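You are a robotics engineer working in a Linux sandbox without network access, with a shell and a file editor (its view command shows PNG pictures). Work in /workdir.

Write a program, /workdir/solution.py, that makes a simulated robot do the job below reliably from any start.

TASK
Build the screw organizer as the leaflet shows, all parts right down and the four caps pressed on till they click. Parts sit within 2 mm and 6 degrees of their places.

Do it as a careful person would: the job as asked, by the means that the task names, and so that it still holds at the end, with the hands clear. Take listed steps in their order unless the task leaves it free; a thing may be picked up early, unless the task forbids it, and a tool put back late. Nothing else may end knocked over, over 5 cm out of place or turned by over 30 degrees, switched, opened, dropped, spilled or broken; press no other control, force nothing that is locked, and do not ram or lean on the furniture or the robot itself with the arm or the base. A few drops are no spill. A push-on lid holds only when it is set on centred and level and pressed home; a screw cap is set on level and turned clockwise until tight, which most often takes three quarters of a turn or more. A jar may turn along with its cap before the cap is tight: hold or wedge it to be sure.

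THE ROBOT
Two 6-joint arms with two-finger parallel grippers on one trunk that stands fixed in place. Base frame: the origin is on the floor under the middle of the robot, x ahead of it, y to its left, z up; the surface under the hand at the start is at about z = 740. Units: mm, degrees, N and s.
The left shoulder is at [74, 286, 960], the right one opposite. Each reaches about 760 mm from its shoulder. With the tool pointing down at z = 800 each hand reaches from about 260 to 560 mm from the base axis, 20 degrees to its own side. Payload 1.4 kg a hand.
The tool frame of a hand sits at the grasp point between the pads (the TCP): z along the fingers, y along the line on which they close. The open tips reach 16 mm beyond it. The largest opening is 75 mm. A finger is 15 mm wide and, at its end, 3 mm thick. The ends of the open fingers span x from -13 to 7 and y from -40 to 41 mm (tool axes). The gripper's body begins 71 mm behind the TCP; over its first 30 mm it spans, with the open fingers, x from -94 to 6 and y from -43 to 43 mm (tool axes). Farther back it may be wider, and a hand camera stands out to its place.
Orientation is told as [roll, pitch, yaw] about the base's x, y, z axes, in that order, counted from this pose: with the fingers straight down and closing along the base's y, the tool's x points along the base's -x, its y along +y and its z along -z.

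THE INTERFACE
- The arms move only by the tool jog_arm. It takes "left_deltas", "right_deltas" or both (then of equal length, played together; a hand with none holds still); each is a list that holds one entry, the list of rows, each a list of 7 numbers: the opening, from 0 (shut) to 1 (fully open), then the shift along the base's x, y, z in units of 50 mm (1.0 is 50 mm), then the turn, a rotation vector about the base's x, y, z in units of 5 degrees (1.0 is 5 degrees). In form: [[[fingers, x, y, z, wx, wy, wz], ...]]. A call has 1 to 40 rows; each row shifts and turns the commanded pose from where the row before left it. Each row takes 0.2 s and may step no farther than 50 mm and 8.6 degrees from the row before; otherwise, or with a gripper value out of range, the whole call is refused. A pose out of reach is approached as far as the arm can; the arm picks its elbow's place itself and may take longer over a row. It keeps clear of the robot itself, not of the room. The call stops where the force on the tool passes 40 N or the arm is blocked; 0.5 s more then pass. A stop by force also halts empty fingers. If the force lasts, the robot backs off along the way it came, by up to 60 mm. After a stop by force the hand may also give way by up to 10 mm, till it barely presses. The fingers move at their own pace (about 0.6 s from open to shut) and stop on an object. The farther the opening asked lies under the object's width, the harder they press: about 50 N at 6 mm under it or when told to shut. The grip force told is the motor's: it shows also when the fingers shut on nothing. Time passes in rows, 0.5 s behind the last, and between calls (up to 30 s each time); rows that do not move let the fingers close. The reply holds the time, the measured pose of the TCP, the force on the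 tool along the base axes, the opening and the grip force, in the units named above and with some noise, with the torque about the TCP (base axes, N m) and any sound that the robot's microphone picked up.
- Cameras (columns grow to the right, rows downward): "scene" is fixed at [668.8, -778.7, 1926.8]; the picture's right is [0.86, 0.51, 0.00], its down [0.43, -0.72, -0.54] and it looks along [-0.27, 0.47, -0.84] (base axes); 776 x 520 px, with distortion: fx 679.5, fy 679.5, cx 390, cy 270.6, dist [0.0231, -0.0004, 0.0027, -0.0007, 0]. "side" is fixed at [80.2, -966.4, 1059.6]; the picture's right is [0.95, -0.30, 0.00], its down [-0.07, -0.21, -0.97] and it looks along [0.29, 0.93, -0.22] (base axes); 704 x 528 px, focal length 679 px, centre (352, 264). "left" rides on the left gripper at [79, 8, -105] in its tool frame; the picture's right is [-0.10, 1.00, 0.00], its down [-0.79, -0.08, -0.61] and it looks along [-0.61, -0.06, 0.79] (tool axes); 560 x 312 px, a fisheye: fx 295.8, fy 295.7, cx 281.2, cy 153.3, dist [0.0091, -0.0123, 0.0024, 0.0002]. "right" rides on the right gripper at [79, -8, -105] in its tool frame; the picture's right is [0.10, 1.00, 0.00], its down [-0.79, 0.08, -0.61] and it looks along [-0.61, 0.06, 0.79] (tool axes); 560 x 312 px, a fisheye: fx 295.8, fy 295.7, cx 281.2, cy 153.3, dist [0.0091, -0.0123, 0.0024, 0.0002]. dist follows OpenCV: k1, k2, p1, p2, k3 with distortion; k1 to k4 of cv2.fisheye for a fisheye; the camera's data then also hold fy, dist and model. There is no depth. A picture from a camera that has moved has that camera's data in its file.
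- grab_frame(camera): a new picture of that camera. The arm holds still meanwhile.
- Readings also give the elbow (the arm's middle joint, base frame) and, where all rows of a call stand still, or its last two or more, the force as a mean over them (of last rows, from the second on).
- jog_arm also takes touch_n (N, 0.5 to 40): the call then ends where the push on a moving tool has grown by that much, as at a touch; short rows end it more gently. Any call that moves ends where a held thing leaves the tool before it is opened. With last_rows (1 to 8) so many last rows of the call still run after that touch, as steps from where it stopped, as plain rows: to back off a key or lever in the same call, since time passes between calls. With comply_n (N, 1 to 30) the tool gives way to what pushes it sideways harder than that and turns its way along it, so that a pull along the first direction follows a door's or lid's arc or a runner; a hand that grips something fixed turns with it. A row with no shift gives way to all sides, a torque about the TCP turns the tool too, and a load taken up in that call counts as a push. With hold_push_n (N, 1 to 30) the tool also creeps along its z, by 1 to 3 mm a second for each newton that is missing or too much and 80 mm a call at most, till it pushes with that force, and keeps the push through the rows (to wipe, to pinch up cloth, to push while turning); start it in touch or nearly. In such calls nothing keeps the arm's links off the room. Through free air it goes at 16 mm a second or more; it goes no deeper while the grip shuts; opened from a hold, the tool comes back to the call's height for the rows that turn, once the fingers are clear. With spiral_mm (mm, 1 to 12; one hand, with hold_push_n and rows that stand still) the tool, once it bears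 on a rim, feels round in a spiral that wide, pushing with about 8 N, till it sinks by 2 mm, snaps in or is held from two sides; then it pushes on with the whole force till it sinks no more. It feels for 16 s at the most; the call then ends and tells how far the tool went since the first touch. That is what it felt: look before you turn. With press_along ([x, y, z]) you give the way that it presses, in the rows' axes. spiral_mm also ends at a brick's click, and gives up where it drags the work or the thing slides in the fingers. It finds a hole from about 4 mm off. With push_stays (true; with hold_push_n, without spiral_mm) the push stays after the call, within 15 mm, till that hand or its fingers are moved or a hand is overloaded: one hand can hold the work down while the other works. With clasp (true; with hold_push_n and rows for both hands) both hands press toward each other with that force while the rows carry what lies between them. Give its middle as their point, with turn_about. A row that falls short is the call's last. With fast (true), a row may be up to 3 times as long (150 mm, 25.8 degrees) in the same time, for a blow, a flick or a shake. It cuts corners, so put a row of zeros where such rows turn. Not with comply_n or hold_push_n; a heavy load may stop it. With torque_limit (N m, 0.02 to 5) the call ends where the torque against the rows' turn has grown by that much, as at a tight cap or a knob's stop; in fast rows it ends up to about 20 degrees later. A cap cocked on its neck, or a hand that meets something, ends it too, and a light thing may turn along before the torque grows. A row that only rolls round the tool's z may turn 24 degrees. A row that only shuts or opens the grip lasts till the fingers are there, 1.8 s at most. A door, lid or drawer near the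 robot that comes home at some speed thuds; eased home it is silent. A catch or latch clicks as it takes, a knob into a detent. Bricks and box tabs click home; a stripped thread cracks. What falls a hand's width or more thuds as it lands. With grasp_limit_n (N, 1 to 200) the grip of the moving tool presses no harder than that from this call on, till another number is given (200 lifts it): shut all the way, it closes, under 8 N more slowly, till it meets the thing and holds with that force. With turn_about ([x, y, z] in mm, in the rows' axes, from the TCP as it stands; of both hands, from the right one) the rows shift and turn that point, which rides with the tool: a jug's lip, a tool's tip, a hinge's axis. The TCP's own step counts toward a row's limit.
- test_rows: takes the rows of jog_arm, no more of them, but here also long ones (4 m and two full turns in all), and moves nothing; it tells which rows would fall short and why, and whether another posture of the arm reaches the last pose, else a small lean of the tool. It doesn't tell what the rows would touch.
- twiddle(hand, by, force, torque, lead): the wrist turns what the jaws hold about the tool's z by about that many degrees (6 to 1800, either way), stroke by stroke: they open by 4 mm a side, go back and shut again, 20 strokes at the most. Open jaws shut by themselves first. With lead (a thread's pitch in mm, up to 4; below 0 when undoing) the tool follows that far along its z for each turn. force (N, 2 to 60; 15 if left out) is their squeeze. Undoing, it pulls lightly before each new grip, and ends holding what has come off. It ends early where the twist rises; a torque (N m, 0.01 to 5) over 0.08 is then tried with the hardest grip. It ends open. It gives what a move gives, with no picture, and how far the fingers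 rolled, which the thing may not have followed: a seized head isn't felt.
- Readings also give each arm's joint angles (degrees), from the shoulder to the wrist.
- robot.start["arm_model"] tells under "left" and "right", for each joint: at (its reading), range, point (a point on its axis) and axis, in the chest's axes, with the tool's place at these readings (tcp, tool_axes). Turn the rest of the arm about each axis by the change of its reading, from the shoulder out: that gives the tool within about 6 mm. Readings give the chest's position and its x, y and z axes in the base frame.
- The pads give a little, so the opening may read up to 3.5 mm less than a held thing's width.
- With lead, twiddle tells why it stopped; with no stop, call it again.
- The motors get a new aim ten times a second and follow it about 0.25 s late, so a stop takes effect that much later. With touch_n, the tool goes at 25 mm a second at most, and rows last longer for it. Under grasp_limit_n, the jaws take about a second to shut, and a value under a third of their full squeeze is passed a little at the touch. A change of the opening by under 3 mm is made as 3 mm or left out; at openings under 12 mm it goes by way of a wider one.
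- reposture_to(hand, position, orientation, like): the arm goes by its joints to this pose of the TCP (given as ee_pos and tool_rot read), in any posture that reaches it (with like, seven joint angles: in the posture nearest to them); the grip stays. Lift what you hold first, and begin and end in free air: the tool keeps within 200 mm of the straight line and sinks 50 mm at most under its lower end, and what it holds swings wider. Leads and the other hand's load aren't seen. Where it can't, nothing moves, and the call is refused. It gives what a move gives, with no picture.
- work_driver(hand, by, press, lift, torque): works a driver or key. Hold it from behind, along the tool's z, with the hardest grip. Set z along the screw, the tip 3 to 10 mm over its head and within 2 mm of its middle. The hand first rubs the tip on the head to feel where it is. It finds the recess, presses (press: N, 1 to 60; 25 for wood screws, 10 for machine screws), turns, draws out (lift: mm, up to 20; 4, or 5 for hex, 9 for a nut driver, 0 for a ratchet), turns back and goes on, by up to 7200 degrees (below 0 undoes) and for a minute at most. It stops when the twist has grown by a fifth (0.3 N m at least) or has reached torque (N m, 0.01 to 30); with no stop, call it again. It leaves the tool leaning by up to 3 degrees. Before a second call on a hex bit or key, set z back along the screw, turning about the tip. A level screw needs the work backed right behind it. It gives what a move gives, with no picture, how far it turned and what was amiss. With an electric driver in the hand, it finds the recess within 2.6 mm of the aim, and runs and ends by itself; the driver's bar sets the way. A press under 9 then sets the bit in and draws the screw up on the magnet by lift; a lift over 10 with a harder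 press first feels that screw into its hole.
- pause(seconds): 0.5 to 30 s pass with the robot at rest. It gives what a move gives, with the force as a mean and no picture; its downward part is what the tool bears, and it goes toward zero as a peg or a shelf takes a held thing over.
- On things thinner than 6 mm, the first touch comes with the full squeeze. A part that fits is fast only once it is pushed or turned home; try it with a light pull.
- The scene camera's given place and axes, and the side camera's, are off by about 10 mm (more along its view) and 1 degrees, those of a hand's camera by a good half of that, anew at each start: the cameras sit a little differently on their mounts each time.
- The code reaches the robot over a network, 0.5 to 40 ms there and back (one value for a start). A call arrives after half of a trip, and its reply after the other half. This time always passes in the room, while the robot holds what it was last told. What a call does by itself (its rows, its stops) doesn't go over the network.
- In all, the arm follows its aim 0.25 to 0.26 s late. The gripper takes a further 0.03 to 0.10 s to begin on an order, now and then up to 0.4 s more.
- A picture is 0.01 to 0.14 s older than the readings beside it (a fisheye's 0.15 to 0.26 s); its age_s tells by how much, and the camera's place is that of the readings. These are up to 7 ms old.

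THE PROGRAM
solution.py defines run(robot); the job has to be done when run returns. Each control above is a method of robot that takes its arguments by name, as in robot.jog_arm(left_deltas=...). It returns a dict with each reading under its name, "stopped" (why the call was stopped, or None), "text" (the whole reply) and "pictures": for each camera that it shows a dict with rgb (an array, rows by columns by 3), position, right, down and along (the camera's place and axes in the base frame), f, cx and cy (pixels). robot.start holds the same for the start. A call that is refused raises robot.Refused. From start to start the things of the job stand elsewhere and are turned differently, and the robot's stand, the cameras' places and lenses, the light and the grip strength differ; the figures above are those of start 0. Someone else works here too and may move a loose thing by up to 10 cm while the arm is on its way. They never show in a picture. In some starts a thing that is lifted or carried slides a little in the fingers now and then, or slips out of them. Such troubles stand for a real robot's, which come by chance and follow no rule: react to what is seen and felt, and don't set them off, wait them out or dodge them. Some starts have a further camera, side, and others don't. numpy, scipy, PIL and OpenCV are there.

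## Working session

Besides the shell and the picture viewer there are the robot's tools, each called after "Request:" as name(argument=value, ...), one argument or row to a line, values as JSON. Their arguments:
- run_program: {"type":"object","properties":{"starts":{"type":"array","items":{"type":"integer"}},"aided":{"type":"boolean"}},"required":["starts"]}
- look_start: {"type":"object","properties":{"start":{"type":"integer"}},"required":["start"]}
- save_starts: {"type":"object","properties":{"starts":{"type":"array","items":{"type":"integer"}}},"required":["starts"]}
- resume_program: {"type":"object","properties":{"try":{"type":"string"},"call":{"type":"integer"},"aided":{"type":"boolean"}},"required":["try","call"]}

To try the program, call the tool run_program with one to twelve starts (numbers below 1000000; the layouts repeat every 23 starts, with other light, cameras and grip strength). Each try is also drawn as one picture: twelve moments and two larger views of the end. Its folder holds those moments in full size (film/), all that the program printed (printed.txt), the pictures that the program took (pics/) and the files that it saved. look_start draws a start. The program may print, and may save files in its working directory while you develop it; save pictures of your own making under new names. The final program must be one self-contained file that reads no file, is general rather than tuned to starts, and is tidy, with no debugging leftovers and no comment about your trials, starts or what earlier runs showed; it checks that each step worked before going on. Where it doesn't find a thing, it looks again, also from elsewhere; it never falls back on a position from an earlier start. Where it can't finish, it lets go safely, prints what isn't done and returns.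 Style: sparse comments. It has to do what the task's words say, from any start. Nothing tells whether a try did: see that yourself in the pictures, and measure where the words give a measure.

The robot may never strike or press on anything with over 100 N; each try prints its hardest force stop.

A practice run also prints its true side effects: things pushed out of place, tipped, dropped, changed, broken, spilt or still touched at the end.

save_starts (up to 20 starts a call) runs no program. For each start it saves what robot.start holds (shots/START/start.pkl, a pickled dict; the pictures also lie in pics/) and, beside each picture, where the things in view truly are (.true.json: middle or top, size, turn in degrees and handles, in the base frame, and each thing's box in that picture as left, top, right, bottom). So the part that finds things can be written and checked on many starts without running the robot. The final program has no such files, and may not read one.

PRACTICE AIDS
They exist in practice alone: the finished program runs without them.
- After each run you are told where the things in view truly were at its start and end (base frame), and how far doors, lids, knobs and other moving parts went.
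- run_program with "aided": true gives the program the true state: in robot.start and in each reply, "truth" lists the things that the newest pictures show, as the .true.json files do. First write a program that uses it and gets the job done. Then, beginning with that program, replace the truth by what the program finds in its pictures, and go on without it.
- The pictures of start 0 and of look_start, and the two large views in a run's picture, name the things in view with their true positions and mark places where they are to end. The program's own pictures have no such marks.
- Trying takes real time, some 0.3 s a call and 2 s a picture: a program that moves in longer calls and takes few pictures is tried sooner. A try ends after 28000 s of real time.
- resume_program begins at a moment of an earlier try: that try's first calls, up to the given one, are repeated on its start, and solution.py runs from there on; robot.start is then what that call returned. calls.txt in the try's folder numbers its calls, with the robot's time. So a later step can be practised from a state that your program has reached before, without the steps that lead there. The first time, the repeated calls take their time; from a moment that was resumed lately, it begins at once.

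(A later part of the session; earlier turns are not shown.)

```bash
cd /workdir; cat src/g_room.py src/h_plan.py
```

```text
# ---------------------------------------------------------------- moving without touching anything

LEAFLET_X, BEAM_X, BEAM_TOP = 186, 168, 120
LEAST_BEND = 14.5 * DEG
HANDS_APART, LIMBS_APART, BACK_OFF = 32, 52, 50
NOBODY = (np.full((1, 3), 1e4),) * 3


class Room:
    """The height of all that stands on and round the table, on a millimetre grid, widened by several margins."""

    HALF = np.array([420, 600])

    def __init__(self, bodies, kit, slid):
        cells = np.ogrid[-self.HALF[0]:self.HALF[0] + 1, -self.HALF[1]:self.HALF[1] + 1]
        ahead, x, y = (np.float32(row[0] * cells[0] + row[1] * cells[1] + row[3]) for row in (kit[0], slid[0], slid[1]))
        leaflet = np.clip((x - LEAFLET_X) * 2, 0, 250) * (abs(y) < 250)
        height = np.float32(functools.reduce(np.maximum, [
            BEAM_TOP * (ahead < BEAM_X), leaflet, 2000 * (x > 395), 165 * (y > 475) * (x > -165), 70 * (y < -440)]))
        for body in bodies:
            for piece in body.solid.adds:
                corners = move(body.T, piece.corners)
                cells = np.clip(np.round(corners[:, :2] + self.HALF), 0, 2 * self.HALF).astype(np.int32)
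                low, high = cells.min(0), cells.max(0) + 1
                patch = np.zeros(high - low, np.float32)
                cv2.fillConvexPoly(patch, cv2.convexHull((cells - low)[:, ::-1].copy()), float(corners[:, 2].max()))
                area = height[low[0]:high[0], low[1]:high[1]]
                np.maximum(area, patch, out=area)
        self.maps = {r: cv2.dilate(height, cv2.getStructuringElement(cv2.MORPH_ELLIPSE if r < 6 else cv2.MORPH_RECT,
                                                                     (2 * r + 1,) * 2)) for r in (2, 5, 9, 18)}

    def above(self, points, margin):
        """How far the lowest of each set of points lies above what is within a margin of it."""
        cells = np.clip(points[..., :2] + self.HALF + 0.5, 0, 2 * self.HALF).astype(np.int32)
        return (points[..., 2] - self.maps[margin][cells[..., 0], cells[..., 1]]).min(-1)


class Mover:
    """Routes and viewpoints for the arms."""

    def __init__(self, scene):
        self.scene, self.rooms = scene, {}

    def room(self, *but):
        return self.room_of([b for b in self.scene.bodies(*but) if not getattr(b, 'held', False)])

    def room_of(self, bodies):
        key = np.round([b.T for b in bodies] + [self.scene.kit / 30], 1).tobytes()
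        if key not in self.rooms:
            self.rooms = {**dict(list(self.rooms.items())[-2:]), key: Room(bodies, self.scene.kit, self.scene.slid)}
        return self.rooms[key]

    @staticmethod
    def cloud(arm, q):
        """Points on the fingers with what they hold, on the hand and on the arm."""
        fingers, hand, limbs = arm.points(q, arm.gape)
        if arm.part is not None:
            fingers = np.concatenate([fingers, move(arm.model.tool(q) @ arm.grip, arm.part.solid.skin(8))], -2)
        return fingers, hand, limbs

    def spare(self, arm, q, others=None):
        """Millimetres to spare beyond the margins for free travel, at each posture. others: the other arm's cloud."""
        fingers, hand, limbs = self.cloud(arm, q)
        room = self.room()
        spare = np.min([room.above(fingers, 9) - 10, room.above(hand, 18) - 12, room.above(limbs, 18) - 15,
                        move(self.scene.kit, np.concatenate([fingers, hand], 1))[..., 0].min(1) - 130], 0)
        ok = spare > -20
        spare[ok] = np.minimum(spare[ok], between((fingers[ok, ::3], hand[ok], limbs[ok]),
                                                  others or self.cloud(arm.other, arm.other.q)))
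        return spare

    def route(self, arm, goal):
        """Joint waypoints to a posture, or None."""
        def raised(q, mm):
            return arm.model.rough(shift(Z, mm) @ arm.model.tool(q), LEAST_BEND)

        def length(way):
            return norm(np.diff([arm.q, *way], axis=0) * [2, 2, 2, 1, 1, 0.6]).sum()

        ends = np.minimum(self.spare(arm, np.array([arm.q, goal])), 0)
        ups = [[[]] + [[raised(q, mm)] for mm in (50, 110)] for q in (arm.q, goal)]
        middles = [[]] + [[np.r_[swing, parked(arm)[1:4], q[4:] * k]] for q in (arm.q, goal) for k in (0, 1)
                          for swing in (arm.q[0], goal[0], parked(arm)[0])]
        ways = [a + m + b + [goal] for a in ups[0] for b in ups[1] for m in middles]
        ways.sort(key=length)
        wild = (arm.q + goal) / 2 + RANDOM.normal(size=(80, 6)) * 30 * DEG
        ways += sorted([ups[0][1] * (k % 2) + [q] + ups[1][1] * (k % 2) + [goal] for k, q in enumerate(wild)], key=length)
        for way in ways:
            if len(way) > 1 and arm.chain.room(np.array(way[:-1])).min() < 2:
                continue
            path = interpolate([arm.q, *way], 1.5)
            gone = [np.r_[0, np.cumsum(abs(np.diff(p, axis=0)).max(1))] / DEG for p in (path, path[::-1])]
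            least = np.minimum(np.where(gone[0] < 12, ends[0], 0), np.where(gone[1][::-1] < 12, ends[1], 0)) - 1.5
            if all((self.spare(arm, path[k::4]) > least[k::4]).all() for k in (1, 3, 0, 2) if k < len(path)):
                return way

    def go(self, arm, goal):
        """Travels to a posture; the other arm makes way if it has to."""
        self.make_way(arm, goal[None])
        if not self.try_go(arm, goal):
            self.park(arm.other)
            if not self.try_go(arm, goal):
                raise Trouble(f'no free way for the {arm.hand} arm')

    def try_go(self, arm, goal):
        if abs(goal - arm.q).max() < 0.3 * DEG:
            return True
        way = self.route(arm, goal)
        if way is not None:
            arm.travel(way)
        return way is not None

    def park(self, arm):
        if abs(arm.q - parked(arm)).max() > 5 * DEG and not self.try_go(arm, parked(arm)):
            raise Trouble(f'no free way back for the {arm.hand} arm')

    def make_way(self, arm, q):
        """Parks the other arm if it is too near to some postures."""
        if between(self.cloud(arm, q), self.cloud(arm.other, arm.other.q)).min() < 0:
            self.park(arm.other)

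    def separate(self, arm):
        """Takes an empty hand a little away from the other arm, if it is too near to it."""
        others = self.cloud(arm.other, arm.other.q)
        if distance(self.cloud(arm, arm.q[None])[0], others[0])[0] < 20:
            arm.line(self.clear(arm, arm.tool, -arm.tool[:3, 2], BACK_OFF))
        elif between(self.cloud(arm, arm.q[None]), others)[0] < -8:
            q = arm.q + RANDOM.normal(size=(150, 6)) * 3 * DEG * np.linspace(0, 1, 150)[:, None]
            own = self.spare(arm, q, NOBODY)
            q = q[(own >= min(own[0], 0)) & (arm.chain.room(q) >= min(arm.chain.room(arm.q), 2))]
            arm.travel([q[between(self.cloud(arm, q), others).argmax()]])

    def clear(self, arm, T, way, least=15):
        """The nearest tool pose along a way from T from which the arm may travel freely."""
        q = arm.model.rough(shift(way, np.arange(least, least + 100, 5)) @ T, LEAST_BEND)
        count = max(np.cumprod(arm.chain.room(q) > 1).sum(), 1)
        return arm.model.tool(q[np.minimum(self.spare(arm, q[:count], NOBODY), 2).argmax()])

    def come(self, arm, T, way, least=15, beyond=0):
        """Travels to where a straight move to the tool pose T, or beyond it, can begin, and gives that pose."""
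        start, end = self.clear(arm, T, way, least), shift(way, -beyond) @ T
        self.make_way(arm, arm.model.rough(nudge(end, np.outer(np.linspace(0, 1, 5), gap(start, end))), LEAST_BEND))
        self.go(arm, arm.model.solve(start))
        return start

    def approach(self, arm, T):
        """Travels to a tool pose close to the other hand, the last of the way along the fingers."""
        backs = T @ shift(Z, -np.arange(0, 100, 10))
        q = arm.model.rough(backs)
        count = max(np.cumprod(arm.chain.room(q) > 1).sum(), 1)
        k = np.minimum(self.spare(arm, q[:count]), 2).argmax()
        if not self.try_go(arm, arm.model.solve(backs[k])):
            raise Trouble('no free way to the other hand')
        if k:
            arm.line(T)

    def leave(self, arm, way, least=15):
        return arm.line(self.clear(arm, arm.tool, way, least), 60)

    def vantages(self, arm, target, distances, elevations, cost, count, others=None):
        """Free postures from which the hand's camera looks at a point, cheapest first, with the camera's poses."""
        n = 6000
        up, around = RANDOM.uniform(*elevations, n) * DEG, RANDOM.uniform(0, 2 * np.pi, n)
        back = np.stack([np.cos(up) * np.cos(around), np.cos(up) * np.sin(around), np.sin(up)], 1)
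        cameras = frame(RANDOM.normal(size=(n, 3)) - Z * 2 * np.cos(up)[:, None], -back,
                        target + back * RANDOM.uniform(*distances, (n, 1)))
        cameras = cameras @ pose(w=RANDOM.uniform((-19, -12, 0), (-11, 12, 0), (n, 3)) * DEG)
        q = arm.model.rough(cameras @ inv(arm.model.mount()))
        ok = arm.chain.room(q) > 6
        q, cameras = q[ok], cameras[ok]
        order = np.argsort(cost(q, cameras) + norm(q - arm.q) * 0.15)
        found = []
        for k in batches(order[:600], 40):
            found += list(k[self.spare(arm, q[k], others) > 3])
            if len(found) >= count:
                break
        return q[found[:count]], cameras[found[:count]]


def distance(sets, others):
    """The least distance of each set of points from some others, up to 80 mm."""
    others = others.reshape(-1, 3)
    near = ((sets > others.min(0) - 80) & (sets < others.max(0) + 80)).all(-1)
    gaps = np.full(near.shape, 80.0)
    if near.any():
        gaps[near] = np.minimum(cKDTree(others).query(sets[near], distance_upper_bound=80)[0], 80)
    return gaps.min(-1)


def between(own, other):
    """Millimetres to spare between one arm's clouds and all of the other arm's."""
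    hand, other_hand = np.concatenate(own[:2], -2), np.concatenate(other[:2], -2)
    return np.min([distance(hand, other_hand) - HANDS_APART, distance(own[2], other_hand) - LIMBS_APART,
                   distance(np.concatenate([hand, own[2]], -2), other[2]) - LIMBS_APART], 0)


def parked(arm):
    return np.array([arm.side * 22, 0, 92, 72, 0, 0]) * DEG


# ---------------------------------------------------------------- choosing grasps

NEVER = 1000.0
SPREAD, TIP = 16, 16
HANDOVER_COST, EARLY, RACK_LEAN = 7, 42, 9

Hold = collections.namedtuple('Hold', 'arm G width')
Start = collections.namedtuple('Start', 'arm G widths cost poses onward')


def opened(width, lean=0):
    return np.minimum(width + SPREAD + 1.6 * abs(lean), FULL_OPEN)


def leaned(kind, T, degrees):
    """A part's pose as the pads may set it askew: a standing panel leans over its lower edge, a lying post swings round."""
    if kind is POST:
        return nudge(T, np.r_[0, 0, 0, degrees * DEG * Z])
    foot = shift(Z, kind.solid.low[2] * np.sign(T[2, 2]))
    return T @ foot @ turn(X, degrees) @ inv(foot)


def hand_costs(arm, tools, widths, openings, room, lift):
    """What it costs an arm to come to each tool pose from above, to shut on a width and to leave by a lift.

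    Where that can't be done, the cost is NEVER and the more the farther it is from possible.
    """
    cost = np.full(len(tools), 2 * NEVER)
    i = np.flatnonzero((abs(tools[:, 2, 1]) < 0.42) & (tools[:, 2, 2] < 0.05) & (tools[:, 2, 3] > 5))
    if not len(i):
        return cost
    q, raised = arm.model.rough(tools[i]), arm.model.rough(shift(Z, lift) @ tools[i], LEAST_BEND)
    free = np.minimum(arm.chain.room(q), arm.chain.room(raised))
    usable = np.flatnonzero((free > 2) & (abs(q - raised).max(1) < 60 * DEG))
    for k in batches(usable, 150):
        fingers, hand, limbs = arm.points(q[k], openings[i[k]])
        fingers = np.concatenate([fingers, move(tools[i[k]], finger_points(widths[i[k]]))], 1)
        tight, loose = room.above(fingers, 2), room.above(fingers, 5)
        body = np.min([room.above(hand, 5), room.above(limbs, 18) - 10], 0)
        price = (8 / free[k] + 1.5 * np.exp(-np.maximum(tight, 0) / 2) + 0.6 * np.exp(-np.maximum(loose, 0) / 3)
                 + 2 * np.exp(-np.maximum(body, 0) / 5) + np.exp(-np.maximum(room.above(hand, 18), 0) / 10)
                 + 0.8 * (1 + tools[i[k], 2, 2]) + 12 * tools[i[k], 2, 1] ** 2)
        lack = np.maximum(0.5 - tight, 3 - body)
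        cost[i[k]] = np.where(lack < 0, price, NEVER + lack)
    return cost


class Reach:
    """What each grasp costs one arm with the part at T, or in whichever stance suits that grasp best.

    A stance is a height and a lean, for parts that the arm does not get to otherwise.
    """

    def __init__(self, arm, kind, T, room, top, stances, G, widths):
        costs, poses, least, widths = [], [], 2 * NEVER, np.tile(widths, len(kind.twins))
        for height, lean in stances:
            extra = 0.7 * abs(lean) + 2.5 * max(abs(lean) - RACK_LEAN, 0) * (kind is not POST) + 3 * (height > 0)
            poses.append(leaned(kind, shift(Z, height) @ T, lean) @ kind.twins)
            costs.append(np.full((len(kind.twins), len(G)), 2 * NEVER))
            if extra < least - 0.5:
                costs[-1].flat = extra + hand_costs(arm, products(poses[-1], G), widths, opened(widths, lean), room, top - height)
                least = min(least, costs[-1].min() + 1)
        best = np.concatenate(costs).argmin(0)
        self.cost, self.poses = np.concatenate(costs).min(0), np.concatenate(poses)[best]
        self.stances, self.twins = np.array(stances)[best // len(kind.twins)], kind.twins[best % len(kind.twins)]


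def leans(height, *degrees):
    return [(height, s * d) for d in degrees for s in SIGNS[not d:]]


def hand_points(width, step):
    """Points on a hand whose fingers are anywhere between holding a width and letting it go."""
    return np.vstack([FINGER[s].skin(step) + s * w / 2 * Y for s in SIGNS for w in (width, opened(width))]
                     + [PALM.skin(3 * step)])


def room_for_both(A, a_widths, B, b_widths):
    """Millimetres between two hands that hold one part by the grasps A and B, as either comes and goes."""
    gaps, offsets = np.full(len(A), 12.0), inv(A) @ B
    for a, b in set(zip(a_widths, b_widths)):
        tree, i = cKDTree(hand_points(a, 2.5)), np.flatnonzero((a_widths == a) & (b_widths == b))
        for step, own, other in [(16, 0, 0), (5, 0, 0)] + [(7, *pair) for d in (12, 28) for pair in ((0, d), (d, 0))]:
            i, points = i[gaps[i] > 2], hand_points(b, step)
            for k in batches(i, 100):
                moved = move(shift(Z, own) @ offsets[k] @ shift(Z, -other), points)
                gaps[k] = np.minimum(gaps[k], tree.query(moved, distance_upper_bound=12)[0].min(1))
    return gaps


class Planner:
    """Which part goes to which site, by which hands and grasps."""

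    def __init__(self, scene, mover):
        self.scene, self.mover = scene, mover

    @staticmethod
    def pick(arm, part, room, *grasps):
        stances = leans(0, 0)
        if part.kind.stock and abs(part.T[2, 2]) > 0.9:
            stances += leans(0, 3, 6, RACK_LEAN, 11, 14)
        elif part.kind is POST and abs(part.T[2, 2]) < 0.3:
            stances += leans(0, 8, 16, 24, 32, 40)
        return Reach(arm, part.kind, part.T, room, 20, stances, *(grasps or part.kind.grasps[:2]))

    def picks(self, part, room):
        return {arm: self.pick(arm, part, room) for arm in self.scene.arms}

    def enrich(self, part):
        """Breeds new grasps from the best of the usual ones, for a part that those hardly get to."""
        kind, room = part.kind, self.mover.room(part)
        if kind.stock and abs(part.T[2, 2]) > 0.9 or cheapest(self.picks(part, room)) < 2.5:
            return
        for arm in self.scene.arms:
            G, widths, weak = kind.grasps
            cost = self.pick(arm, part, room, G, widths).cost + weak
            for step in (8, 6, 5, 4, 3, 2, 1.5, 1):
                k = np.argsort(cost)[:30]
                if cost[k[0]] > 1.5 * NEVER:
                    break
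                noise = RANDOM.normal(size=(16 * len(k), 3)) * np.repeat([0] + [step] * 15, len(k))[:, None]
                k = np.tile(k, 16)
                G, widths, weak = brood = kind.graded(G[k] @ pose(noise * [1, 0, 1], noise * Y * DEG), widths[k])
                cost = self.pick(arm, part, room, G, widths).cost + weak
                k = RANDOM.permutation(np.flatnonzero(cost < min(cost.min() + 2, NEVER)))[:20]
                kind.grasps = [np.concatenate([old, new[k]]) for old, new in zip(kind.grasps, brood)]

    @staticmethod
    def place(arm, kind, site, room, *grasps):
        stances = leans(0, 0, 2, 4) if kind.stock else leans(0, 0)
        if kind in WALLS:
            stances += leans(EARLY, 0, 3, 5, 7, 9)
        return Reach(arm, kind, site, room, kind.rims[0] + 8, stances, *(grasps or kind.grasps[:2]))

    def places(self, kind, site, room):
        return {arm: self.place(arm, kind, site, room) for arm in self.scene.arms}

    @staticmethod
    def _estimate(kind, picks, places):
        weak = kind.grasps[2]
        direct = min((picks[arm].cost + places[arm].cost + weak).min() for arm in picks)
        relayed = min((picks[a].cost + weak).min() + (places[b].cost + weak).min() + HANDOVER_COST * (1 + (a is b))
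                      for a in picks for b in places)
        return min(direct, relayed, 100.0)

    def jobs(self, kind, parts, sites):
        """Pairs of part and site, the one to do first at the front."""
        now, bare = [self.picks(part, self.mover.room(part)) for part in parts], self.mover.room(*parts)
        later = [picks if cheapest(picks) < 6 else self.picks(part, bare) for part, picks in zip(parts, now)]
        places = [self.places(kind, site, bare) for site in sites]
        cost, waiting = (np.array([[self._estimate(kind, a, b) for b in places] for a in picks]) for picks in (later, now))
        cost, blocked, guessed = cost + 0.2 * RANDOM.random(cost.shape), waiting - cost, cost > HANDOVER_COST
        while True:
            pairs = list(zip(*linear_sum_assignment(cost)))
            unsure = [pair for pair in pairs if guessed[pair]]
            if not unsure or cost.size == 1:
                break
            for i, j in unsure:
                cost[i, j], guessed[i, j] = min(self._best_way(kind, starts_of(kind, later[i], places[j]), places[j])[0], 100), False
        pairs.sort(key=lambda p: blocked[p] + 3 * parts[p[0]].fails - np.sign(sites[p[1]][0, 3]))
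        note('costs', kind.name, cost.round(1).tolist(), np.array(pairs).tolist())
        return [(parts[i], sites[j]) for i, j in pairs]

    def holds(self, part, site):
        """The holds by which a part gets to a site, one after the other, with its pose for the first."""
        kind, room = part.kind, self.mover.room(part)
        places = self.places(kind, site, room)
        if part.held:
            arm, = (arm for arm in self.scene.arms if arm.part is part)
            grasp = inv(squared(arm.grip, arm.planned))[None], np.array([arm.width])
            starts = [Start(arm, *grasp, np.zeros(1), part.T[None],
                            self.place(arm, kind, site, room, *grasp).cost - 5 + 8 * arm.misses)]
        else:
            starts = starts_of(kind, self.picks(part, room), places, 0.5 * part.fails)
        cost, holds, T = self._best_way(kind, starts, places)
        if cost > NEVER / 2:
            raise Trouble(f'no grasp takes the {kind.name} to its place')
        note('holds', kind.name, '%.1f' % cost, [(h.arm.hand, h.G[:3, 3].round().tolist(), h.G[:3, 2].round(2).tolist()) for h in holds])
        return holds, T

    def _best_way(self, kind, starts, places):
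        options = []
        for start in starts:
            k = np.argmin(start.cost + start.onward)
            options.append((start.cost[k] + start.onward[k], [Hold(start.arm, start.G[k], start.widths[k])], start.poses[k]))
        for count, start in itertools.product((2, 3, 4), starts):
            arms = ([start.arm, start.arm.other] * 2)[:count]
            least = start.cost.min() + (places[arms[-1]].cost + kind.grasps[2]).min() + HANDOVER_COST * (count - 1)
            if least < min(min(option[0] for option in options), NEVER / 2):
                options += self._relay(kind, arms, start, places[arms[-1]].cost)
        return min(options, key=lambda option: option[0])

    def _relay(self, kind, arms, start, end_costs, n=2500):
        """A chain of holds by the given arms, grown from random grasps one hand-over at a time."""
        def draw(costs):
            odds = np.exp(-(costs - costs.min()) / 1.5)
            return RANDOM.choice(len(costs), n, p=odds / odds.sum())

        G, widths, weak = kind.grasps
        chain, cost, poses = [(start.G, start.widths)], start.cost, start.poses
        for prices in [weak] * (len(arms) - 2) + [weak + end_costs]:
            i, k = draw(cost), draw(prices)
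            chain, poses = [(grasps[i], sizes[i]) for grasps, sizes in chain], poses[i]
            chain.append((kind.twins[RANDOM.integers(len(kind.twins), size=n)] @ G[k], widths[k]))
            gaps = room_for_both(*chain[-2], *chain[-1])
            cost = cost[i] + prices[k] + HANDOVER_COST + np.where(gaps > 3, 8 / gaps.clip(1), NEVER)
        for i in np.argsort(cost)[:40]:
            holds = [Hold(arm, grasps[i], sizes[i]) for arm, (grasps, sizes) in zip(arms, chain)]
            if cost[i] < NEVER and all(self.meetings(kind, *pair, 1) for pair in zip(holds, holds[1:])):
                return [(cost[i], holds, poses[i])]
        return []

    def meetings(self, kind, giver, taker, count, n=4000):
        """Poses in the air in which one hand can pass a part to the other, the best first."""
        spots = move(inv(self.scene.kit), RANDOM.uniform((300, -130, 870), (500, 130, 1080), (n, 3)))
        T = pose(spots, Rotation.from_quat(RANDOM.normal(size=(n, 4))).as_rotvec())
        ends = [(hold, back) for back in (0, BACK_OFF) for hold in (giver, taker)]
        for hold, back in ends:
            T = T[hold.arm.chain.room(hold.arm.model.rough(T @ hold.G @ shift(Z, -back))) > 5]
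            if not len(T):
                return []
        q = [hold.arm.model.rough(T @ hold.G @ shift(Z, -back)) for hold, back in ends]
        free = np.min([hold.arm.chain.room(angles) for (hold, _), angles in zip(ends, q)], 0)
        cost = 15 / free + T[:, 2, 3] / 150 + sum((T @ hold.G @ hold.arm.model.mount())[:, 2, 2] for hold in (giver, taker))
        found, room = [], self.mover.room()
        for k in np.argsort(cost)[:40]:
            clouds = [hold.arm.points(angles[k], opened(hold.width)) for (hold, _), angles in zip(ends, q)]
            points = np.vstack([np.vstack(cloud) for cloud in clouds] + [move(T[k], kind.solid.skin(8))])
            if (room.above(points, 18) > 20 and move(self.scene.kit, np.vstack([c[1] for c in clouds]))[:, 0].min() > 135
                    and min(distance(clouds[a][2][None], np.vstack(clouds[1 - a]))[0] for a in (0, 1)) > LIMBS_APART
                    and distance(clouds[0][1][None], clouds[1][1])[0] > 20):
                found.append(T[k])
                if len(found) == count:
                    break
        return found

    def poke(self, part, spot, depth):
        """An arm and a tool pose that set the shut fingertips on a spot on top of a part, which may sink by a depth."""
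        ways = unit(grid(*[np.linspace(-0.9, 0.9, 13)] * 2, [-1]))
        tools = products(frame(Y, ways, spot - (TIP - 1) * ways), turn(Z, np.arange(0, 360, 30)))
        across = abs(tools[:, :3, 1] @ part.T[:3, 1]) * bool(part.kind.stock)
        options, shut = [], np.zeros(len(tools))
        for arm in self.scene.arms:
            cost = hand_costs(arm, shift(Z, -depth) @ tools, shut, shut, self.mover.room(part), depth + 20)
            cost += 2 * across + 6 * (1 + tools[:, 2, 2])
            options.append((cost.min(), arm, tools[cost.argmin()]))
        cost, arm, tool = min(options, key=lambda option: option[0])
        if cost > NEVER / 2:
            raise Trouble(f'no finger gets to the top of the {part.kind.name}')
        return arm, tool

    def resting_place(self, arm, n=1500):
        """A tool pose that sets the part in the hand onto a free, low spot."""
        part, room, widths = arm.part, self.mover.room(), np.full(n, arm.width)
        T = turn(Z, RANDOM.uniform(0, 360, n)) @ levelled(part.T, 90)
        T[:, :2, 3] = RANDOM.uniform((-180, -400), (150, 400), (n, 2))
        T[:, 2, 3] -= room.above(move(T, part.solid.skin(8)), 18)
        tools = T @ inv(arm.grip)
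        return tools[np.argmin(hand_costs(arm, tools, widths, opened(widths), room, 20) + T[:, 2, 3] / 2)]

    def walled_in(self):
        """A cap that is within easy reach now, but would not be once the organizer stands."""
        caps = [part for part in self.scene.parts if part.kind is CAP and part.site is None]
        built = KIT + [Body(kind.solid, site) for kind in ORDER for site in kind.sites]
        for cap in caps:
            if cap.T is not None and abs(cap.T[1, 3] + HOLDER_Y) + abs(cap.T[2, 3] - CAP_HOLDER[0][2, 3]) > 8 and cap.fails < 3:
                later = cheapest(self.picks(cap, self.mover.room_of(built)))
                if later > 6 and cheapest(self.picks(cap, self.mover.room(cap))) < min(later - 2, 20):
                    return cap

    def free_hole(self, cap):
        """The hole of the cap holder that is best to put a cap in for later."""
        room = self.mover.room(cap)
        return min(CAP_HOLDER, key=lambda hole: cheapest(self.places(CAP, hole, room))
                   - NEVER * min(room.above(move(hole, CAP.solid.adds[0].corners), 2) + 1, 0))


def starts_of(kind, picks, places, chance=0):
    """The grasps by which each arm may pick a part, with their costs and those of going on to its site."""
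    G, widths, weak = kind.grasps
    return [Start(arm, G, widths, reach.cost + weak + chance * RANDOM.random(len(G)), reach.poses, places[arm].cost)
            for arm, reach in picks.items()]


def cheapest(reaches):
    return min(reach.cost.min() for reach in reaches.values())
```

```bash
cd /workdir; cat src/j_look.py src/k_handle.py
```

```text
# ---------------------------------------------------------------- looking round

class Looker:
    """Takes the hand cameras to where they see what is not yet known well enough."""

    SPOTS = grid(np.arange(-190, 191, 31.6), np.arange(-420, 421, 30), [25])

    def __init__(self, scene, mover):
        self.scene, self.mover = scene, mover

    def _clear(self, arm, cameras, points):
        """For each camera pose, how well it shows each point: 0 if out of view or behind the hand."""
        lens = arm.lens
        pixels = grid(*[np.arange(4, n, 8) for n in lens.size[::-1]])[:, ::-1]
        lens.T = shift(Z, 1000) @ arm.model.mount()
        mask = Hits(gripper(shift(Z, 1000), arm.opening, FINGER_SEEN), lens.eye, lens.rays(pixels)).body < 0
        mask = cv2.erode(np.float32(mask).reshape(-1, len(range(4, lens.size[0], 8))), np.ones((3, 3)))
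        pixels = lens.project(points, cameras)
        sharp = np.minimum(300 / norm(points - cameras[:, None, :3, 3]), 1.1) ** 2
        return sample(mask, pixels / 8 - 0.5) * lens.shows(pixels, 15) * sharp

    def _shown(self, arm, cameras):
        shown = self._clear(arm, cameras, self.SPOTS)
        for row, eye in zip(shown, cameras[:, :3, 3]):
            row *= Hits(self.scene.bodies(), eye, unit(self.SPOTS - eye)).depth > norm(self.SPOTS - eye) - 15
        return shown

    def sweep(self, arm, need, count):
        """Pictures that cover the arm's side of the table; need tells how much each spot still wants one."""
        views, own = [], np.clip(self.SPOTS[:, 1] * arm.side / 100 + 0.8, 0.1, 1)
        for _ in range(count):
            want = need * own
            options = [self.mover.vantages(arm, self.SPOTS[k], (230, 400), (40, 90), lambda q, cameras: RANDOM.random(len(q)), 10)
                       for k in RANDOM.choice(len(want), 5, p=want ** 2 / (want @ want))]
            q, cameras = (np.concatenate(column) for column in zip(*options))
            if not len(q):
                continue
            shown = self._shown(arm, cameras)
            kit = self._clear(arm, cameras, grid((-100, 0, 100), np.arange(-350, 351, 70), [20])).sum(1)
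            k = np.argmax(shown @ want * np.minimum(kit / 8, 1) / (4 + norm(q - arm.q)))
            self.mover.go(arm, q[k])
            view, = self.scene.shoot(arm)
            note('sweep', arm.hand, q[k] / DEG, 'err', (arm.q - q[k]) / DEG, 'q %.2f n %d' % (view.fit.quality, view.fit.count), view.placed)
            if view.placed:
                views.append(view)
                need *= 1 - 0.6 * shown[k]
                arm.asked = 0
        return views

    def find_missing(self, count=4):
        """Sweeps the table, most of all beside the kit, until every part is found."""
        scene, views, need = self.scene, [], np.where(abs(self.SPOTS[:, 0]) > 115, 1, 0.6)
        for _ in range(4):
            for arm in scene.arms:
                if arm.part is None:
                    views += self.sweep(arm, need, count)
                    self.mover.park(arm)
            views += scene.shoot(*scene.mounts)
            for material in (WALNUT, CHERRY, PINE):
                missing = [part for part in scene.parts if part.T is None and part.kind.material == material]
                if missing:
                    search(scene, views, missing, self.mover.room())
            for part in scene.parts:
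                if part.T is not None and not part.certain:
                    self.inspect(part)
            if all(part.T is not None for part in scene.parts):
                return
            count = 2

    def close_up(self, part, earlier):
        """A picture of a part from nearby and from a new side, by whichever free hand gets the better one."""
        spot, options = move(part.T, part.solid.centre), []
        points = move(part.T, part.solid.patches(30)[0])
        sides = unit(np.array([view.eye for view in earlier if view.fisheye] + [spot + Z]) - spot)

        def cost(q, cameras):
            to = cameras[:, :3, 3] - spot
            return norm(to) / 120 + 2 * (unit(to) @ sides.T).max(1) ** 3

        for arm in self.scene.arms:
            if arm.part is None:
                q, cameras = self.mover.vantages(arm, spot, (170 + part.solid.radius / 2, 380), (25, 75), cost, 25,
                                                 self.mover.cloud(arm.other, parked(arm.other)))
                for posture, price, eye in zip(q, cost(q, cameras), cameras[:, :3, 3]):
                    hits = Hits(self.scene.bodies(part), eye, unit(points - eye))
                    options.append((price + 4 * np.mean(hits.depth < norm(points - eye) - 2), arm, posture))
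        if not options:
            return []
        _, arm, posture = min(options, key=lambda option: option[0])
        self.mover.go(arm, posture)
        return [view for view in self.scene.shoot(arm) if view.placed]

    def inspect(self, part):
        """Looks closer until it is clear how a part lies; forgets it if it is not there."""
        fresh = []
        for _ in range(4):
            fresh += self.close_up(part, fresh + part.views[:1])
            if not fresh:
                continue
            views, kind = seeing(fresh + part.views, part.kind, part.T), part.kind
            others = self.scene.bodies(*[p for p in self.scene.parts if not (p.certain or p.held) or p is part])
            evidence = Evidence(views, others, kind.material)
            T, _ = climb(lambda poses: evidence.over(kind.solid, poses), guesses(kind, part.T[:3, 3], 8), 4, 12)
            fit = max((identify(kind, U, views, others, self.mover.room(part)) for U in (part.T, T)), key=lambda fit: fit.score)
            part.settle(fit, views)
            note('inspect', kind.name, fit.T[:3, 3], 'q %.2f n %d lead %.0f' % (fit.quality, fit.count, fit.lead))
            if part.certain:
                return
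        if not fresh or fit.quality < (0.4 if part.kind.stock else max(0.6 - 0.07 * part.fails, 0.4)):
            part.T = None
            part.fails += 1


# ---------------------------------------------------------------- taking, passing and letting go

GIVE = 4


def upward(tool):
    """The most upward way in the plane of the pads."""
    return unit(Z - tool[:3, 1] * tool[2, 1])


def squared(grip, planned):
    """A part's pose in the tool frame as the pads allow it: slid and turned between them, but not leaning."""
    return nudge(np.eye(4), gap(grip @ inv(planned), np.eye(4)) * [1, 0, 1, 0, 1, 0]) @ planned


def refit(solid, T, pivot, cov, views, others, tries=1):
    """Fits a part whose doubt is told about a pivot pose, with a wider doubt if the first fit is poor."""
    local, best = inv(pivot) @ T, None
    near = min(norm(T[:3, 3] - view.eye) / view.f[0] for view in views)
    for scale in 9 ** np.arange(tries):
        mm = np.sqrt(scale * (np.diag(cov)[:3].max() + np.diag(cov)[3:].max() * solid.radius ** 2))
        fit = fit_bodies(lambda U: [Body(solid, U @ local)], pivot, cov * scale, views, others, *stages_for(0.7 * mm / near))
        fit.T = fit.T @ local
        if best is None or fit.score > best.score + 0.05 * best.count:
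            best = fit
        if best.quality > 0.6:
            break
    return best


class Handler:
    """Picks parts up, passes them from hand to hand and lets them go."""

    def __init__(self, scene, mover):
        self.scene, self.mover = scene, mover

    def sight(self, arm, part, mm, degrees):
        """Refines a resting part's pose by the hand's own camera."""
        views, lean = self.scene.shoot(arm), 0.6 if levelled(part.T, 5) is not None else degrees
        fit = refit(part.solid, part.T, part.T, spread((mm, mm, 0.5), (lean, lean, degrees)), views, self.scene.bodies(part), 2)
        note('  sight', gap(fit.T, part.T) / np.repeat([1, DEG], 3), 'q %.2f n %d' % (fit.quality, fit.count))
        if fit.quality > 0.45:
            part.T = fit.T
        elif fit.count > 20:
            part.certain = False
            raise Trouble(f'the {part.kind.name} is not where it was')

    def regrip(self, arm, views, mm, degrees):
        """Refines how the part lies between the pads; it may also have swung round between them."""
        part, others = arm.part, self.scene.bodies(arm.part)
        T, cov = arm.tool @ squared(arm.grip, arm.planned), spread((mm, 0.4, mm), (0.5, degrees, 0.5), arm.tool)
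        fit = refit(part.solid, T, arm.tool, cov, views, others, 3)
        for angle in (-15, 15, -30, 30) * bool(fit.quality < 0.55):
            swung = refit(part.solid, nudge(T, np.r_[0, 0, 0, arm.tool[:3, 1] * angle * DEG]), arm.tool, 4 * cov, views, others, 2)
            fit = swung if swung.score > fit.score + 0.1 * fit.count else fit
        note('  regrip', gap(inv(arm.tool) @ fit.T, arm.grip) / np.repeat([1, DEG], 3), 'q %.2f n %d' % (fit.quality, fit.count), 'grip', gap(inv(arm.tool) @ fit.T, arm.planned) / np.repeat([1, DEG], 3))
        if fit.quality > 0.4:
            arm.grip, part.T = inv(arm.tool) @ fit.T, fit.T

    def close(self, hold, part, seen):
        """Shuts the fingers on a part seen at a pose; the pads square it up."""
        arm, planned = hold.arm, inv(hold.G)
        grip = squared(inv(arm.tool) @ seen, planned)
        arm.set_fingers(0)
        note('  closed', arm.opening, hold.width, gap(grip, planned) / np.repeat([1, DEG], 3))
        if not hold.width - GIVE < arm.opening < hold.width + 2:
            arm.set_fingers(opened(hold.width))
            part.certain = False
            raise Trouble(f'the fingers did not close on the {part.kind.name}')
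        arm.part, arm.grip, arm.width, arm.planned, arm.misses, part.held = part, grip, hold.width, planned, 0, True
        arm.take(arm.read)

    def pick(self, hold, part, T):
        """Takes a part by a grasp told for its pose T, which may be a twin of its own or lean a little."""
        arm, before = hold.arm, part.T
        local, up = inv(part.T) @ T, upward(T @ hold.G)
        arm.asked = opened(hold.width, apart(local, part.kind.twins)[1].min())
        above = inv(part.T) @ self.mover.come(arm, T @ hold.G, up, 30)
        self.sight(arm, part, 2, 3)
        if norm(move(part.T, part.solid.corners) - move(before, part.solid.corners)).max() > 9:
            raise Trouble(f'the {part.kind.name} has shifted')
        part.certain = False
        arm.reach(part.T @ above, within=3)
        arm.reach(shift(up, 10) @ part.T @ local @ hold.G, within=3)
        self.sight(arm, part, 0.7, 1.5)
        arm.reach(part.T @ local @ hold.G, 25)
        self.close(hold, part, part.T @ local)
        self.draw_out(arm, up)
        self.regrip(arm, self.scene.shoot(arm), 1, 2)

    def draw_out(self, arm, up):
        """Lifts a part off its place, with a light pull if it sticks."""
        start, goal = arm.tool, self.mover.clear(arm, arm.tool, up, 20)
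        for pull in (5, 9, None):
            if arm.line(goal, 60) or gap(arm.tool, start)[:3] @ up > 16:
                return
            note('  STICKS', gap(arm.tool, start)[:3], arm.force)
            if pull:
                arm.press(pull * up, arm.tool[:3, 3])
        self.open(arm)
        raise Trouble('a part does not come off its place')

    def hand_over(self, giver, taker, meetings):
        a, b, part = giver.arm, taker.arm, giver.arm.part
        b.asked = opened(taker.width)
        self.mover.park(b)
        for T in meetings:
            if self.mover.try_go(a, a.model.solve(T @ giver.G)):
                self.mover.approach(b, part.T @ taker.G @ shift(Z, -BACK_OFF))
                break
        else:
            raise Trouble('no way to a place where the hands can meet')
        fingers = gripper(inv(a.grip), a.opening, FINGER_SEEN)[:2]
        off = np.eye(4)
        for back, mm, degrees in ((18, 2.5, 1.5), (0, 0.8, 0.7)):
            view, = self.scene.shoot(b)
            view.blockers = b.bodies()
            seen = off @ part.T
            fit = refit(part.solid, seen, seen, spread(mm, degrees), [view], [Body(f.solid, seen @ f.T) for f in fingers], 2)
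            note('  meet', gap(fit.T, seen) / np.repeat([1, DEG], 3), 'q %.2f n %d' % (fit.quality, fit.count))
            if fit.quality > 0.4:
                off = fit.T @ inv(part.T)
            b.reach(off @ part.T @ taker.G @ shift(Z, -back), 30)
        self.close(taker, part, off @ part.T)
        self.open(a)
        part.held = True
        a.line(a.tool @ shift(Z, -BACK_OFF))
        self.regrip(b, self.scene.shoot(b), 1, 2)

    def open(self, arm):
        arm.rest()
        arm.part.held, arm.part.certain, arm.part = False, False, None
        arm.set_fingers(opened(arm.width))

    def put_down(self, arm, tool):
        self.mover.come(arm, tool, Z)
        arm.line(tool, 25, False)
        self.open(arm)
        self.mover.leave(arm, Z)

    def bear_down(self, arm, point, forces):
        """Presses harder step by step, until a part clicks or the hand begins to slide off."""
        start, clicks = move(inv(arm.tool), point), arm.clicks
        for force in forces:
            arm.press(-force * Z, move(arm.tool, start))
            moved = move(arm.tool, start) - point
            note(' BEAR', force, moved, arm.force, arm.clicks > clicks)
            if arm.clicks > clicks or norm(moved[:2]) > 4 + abs(moved[2]) / 2:
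                break
        arm.rest(3)

    def push(self, arm, tool, depth, force):
        """Pushes a part down with the shut fingertips. Gives a picture of it afterwards."""
        arm.asked = 0
        self.mover.come(arm, tool, Z, 20, depth + force)
        self.scene.shoot(arm)
        arm.reach(shift(Z, 5) @ tool, 30)
        arm.line(shift(Z, -depth - 1) @ tool, 25, False)
        self.bear_down(arm, move(arm.tool, TIP * Z), np.linspace(4, force, int(force / 6) + 1))
        self.mover.leave(arm, Z)
        return self.scene.shoot(arm)
```

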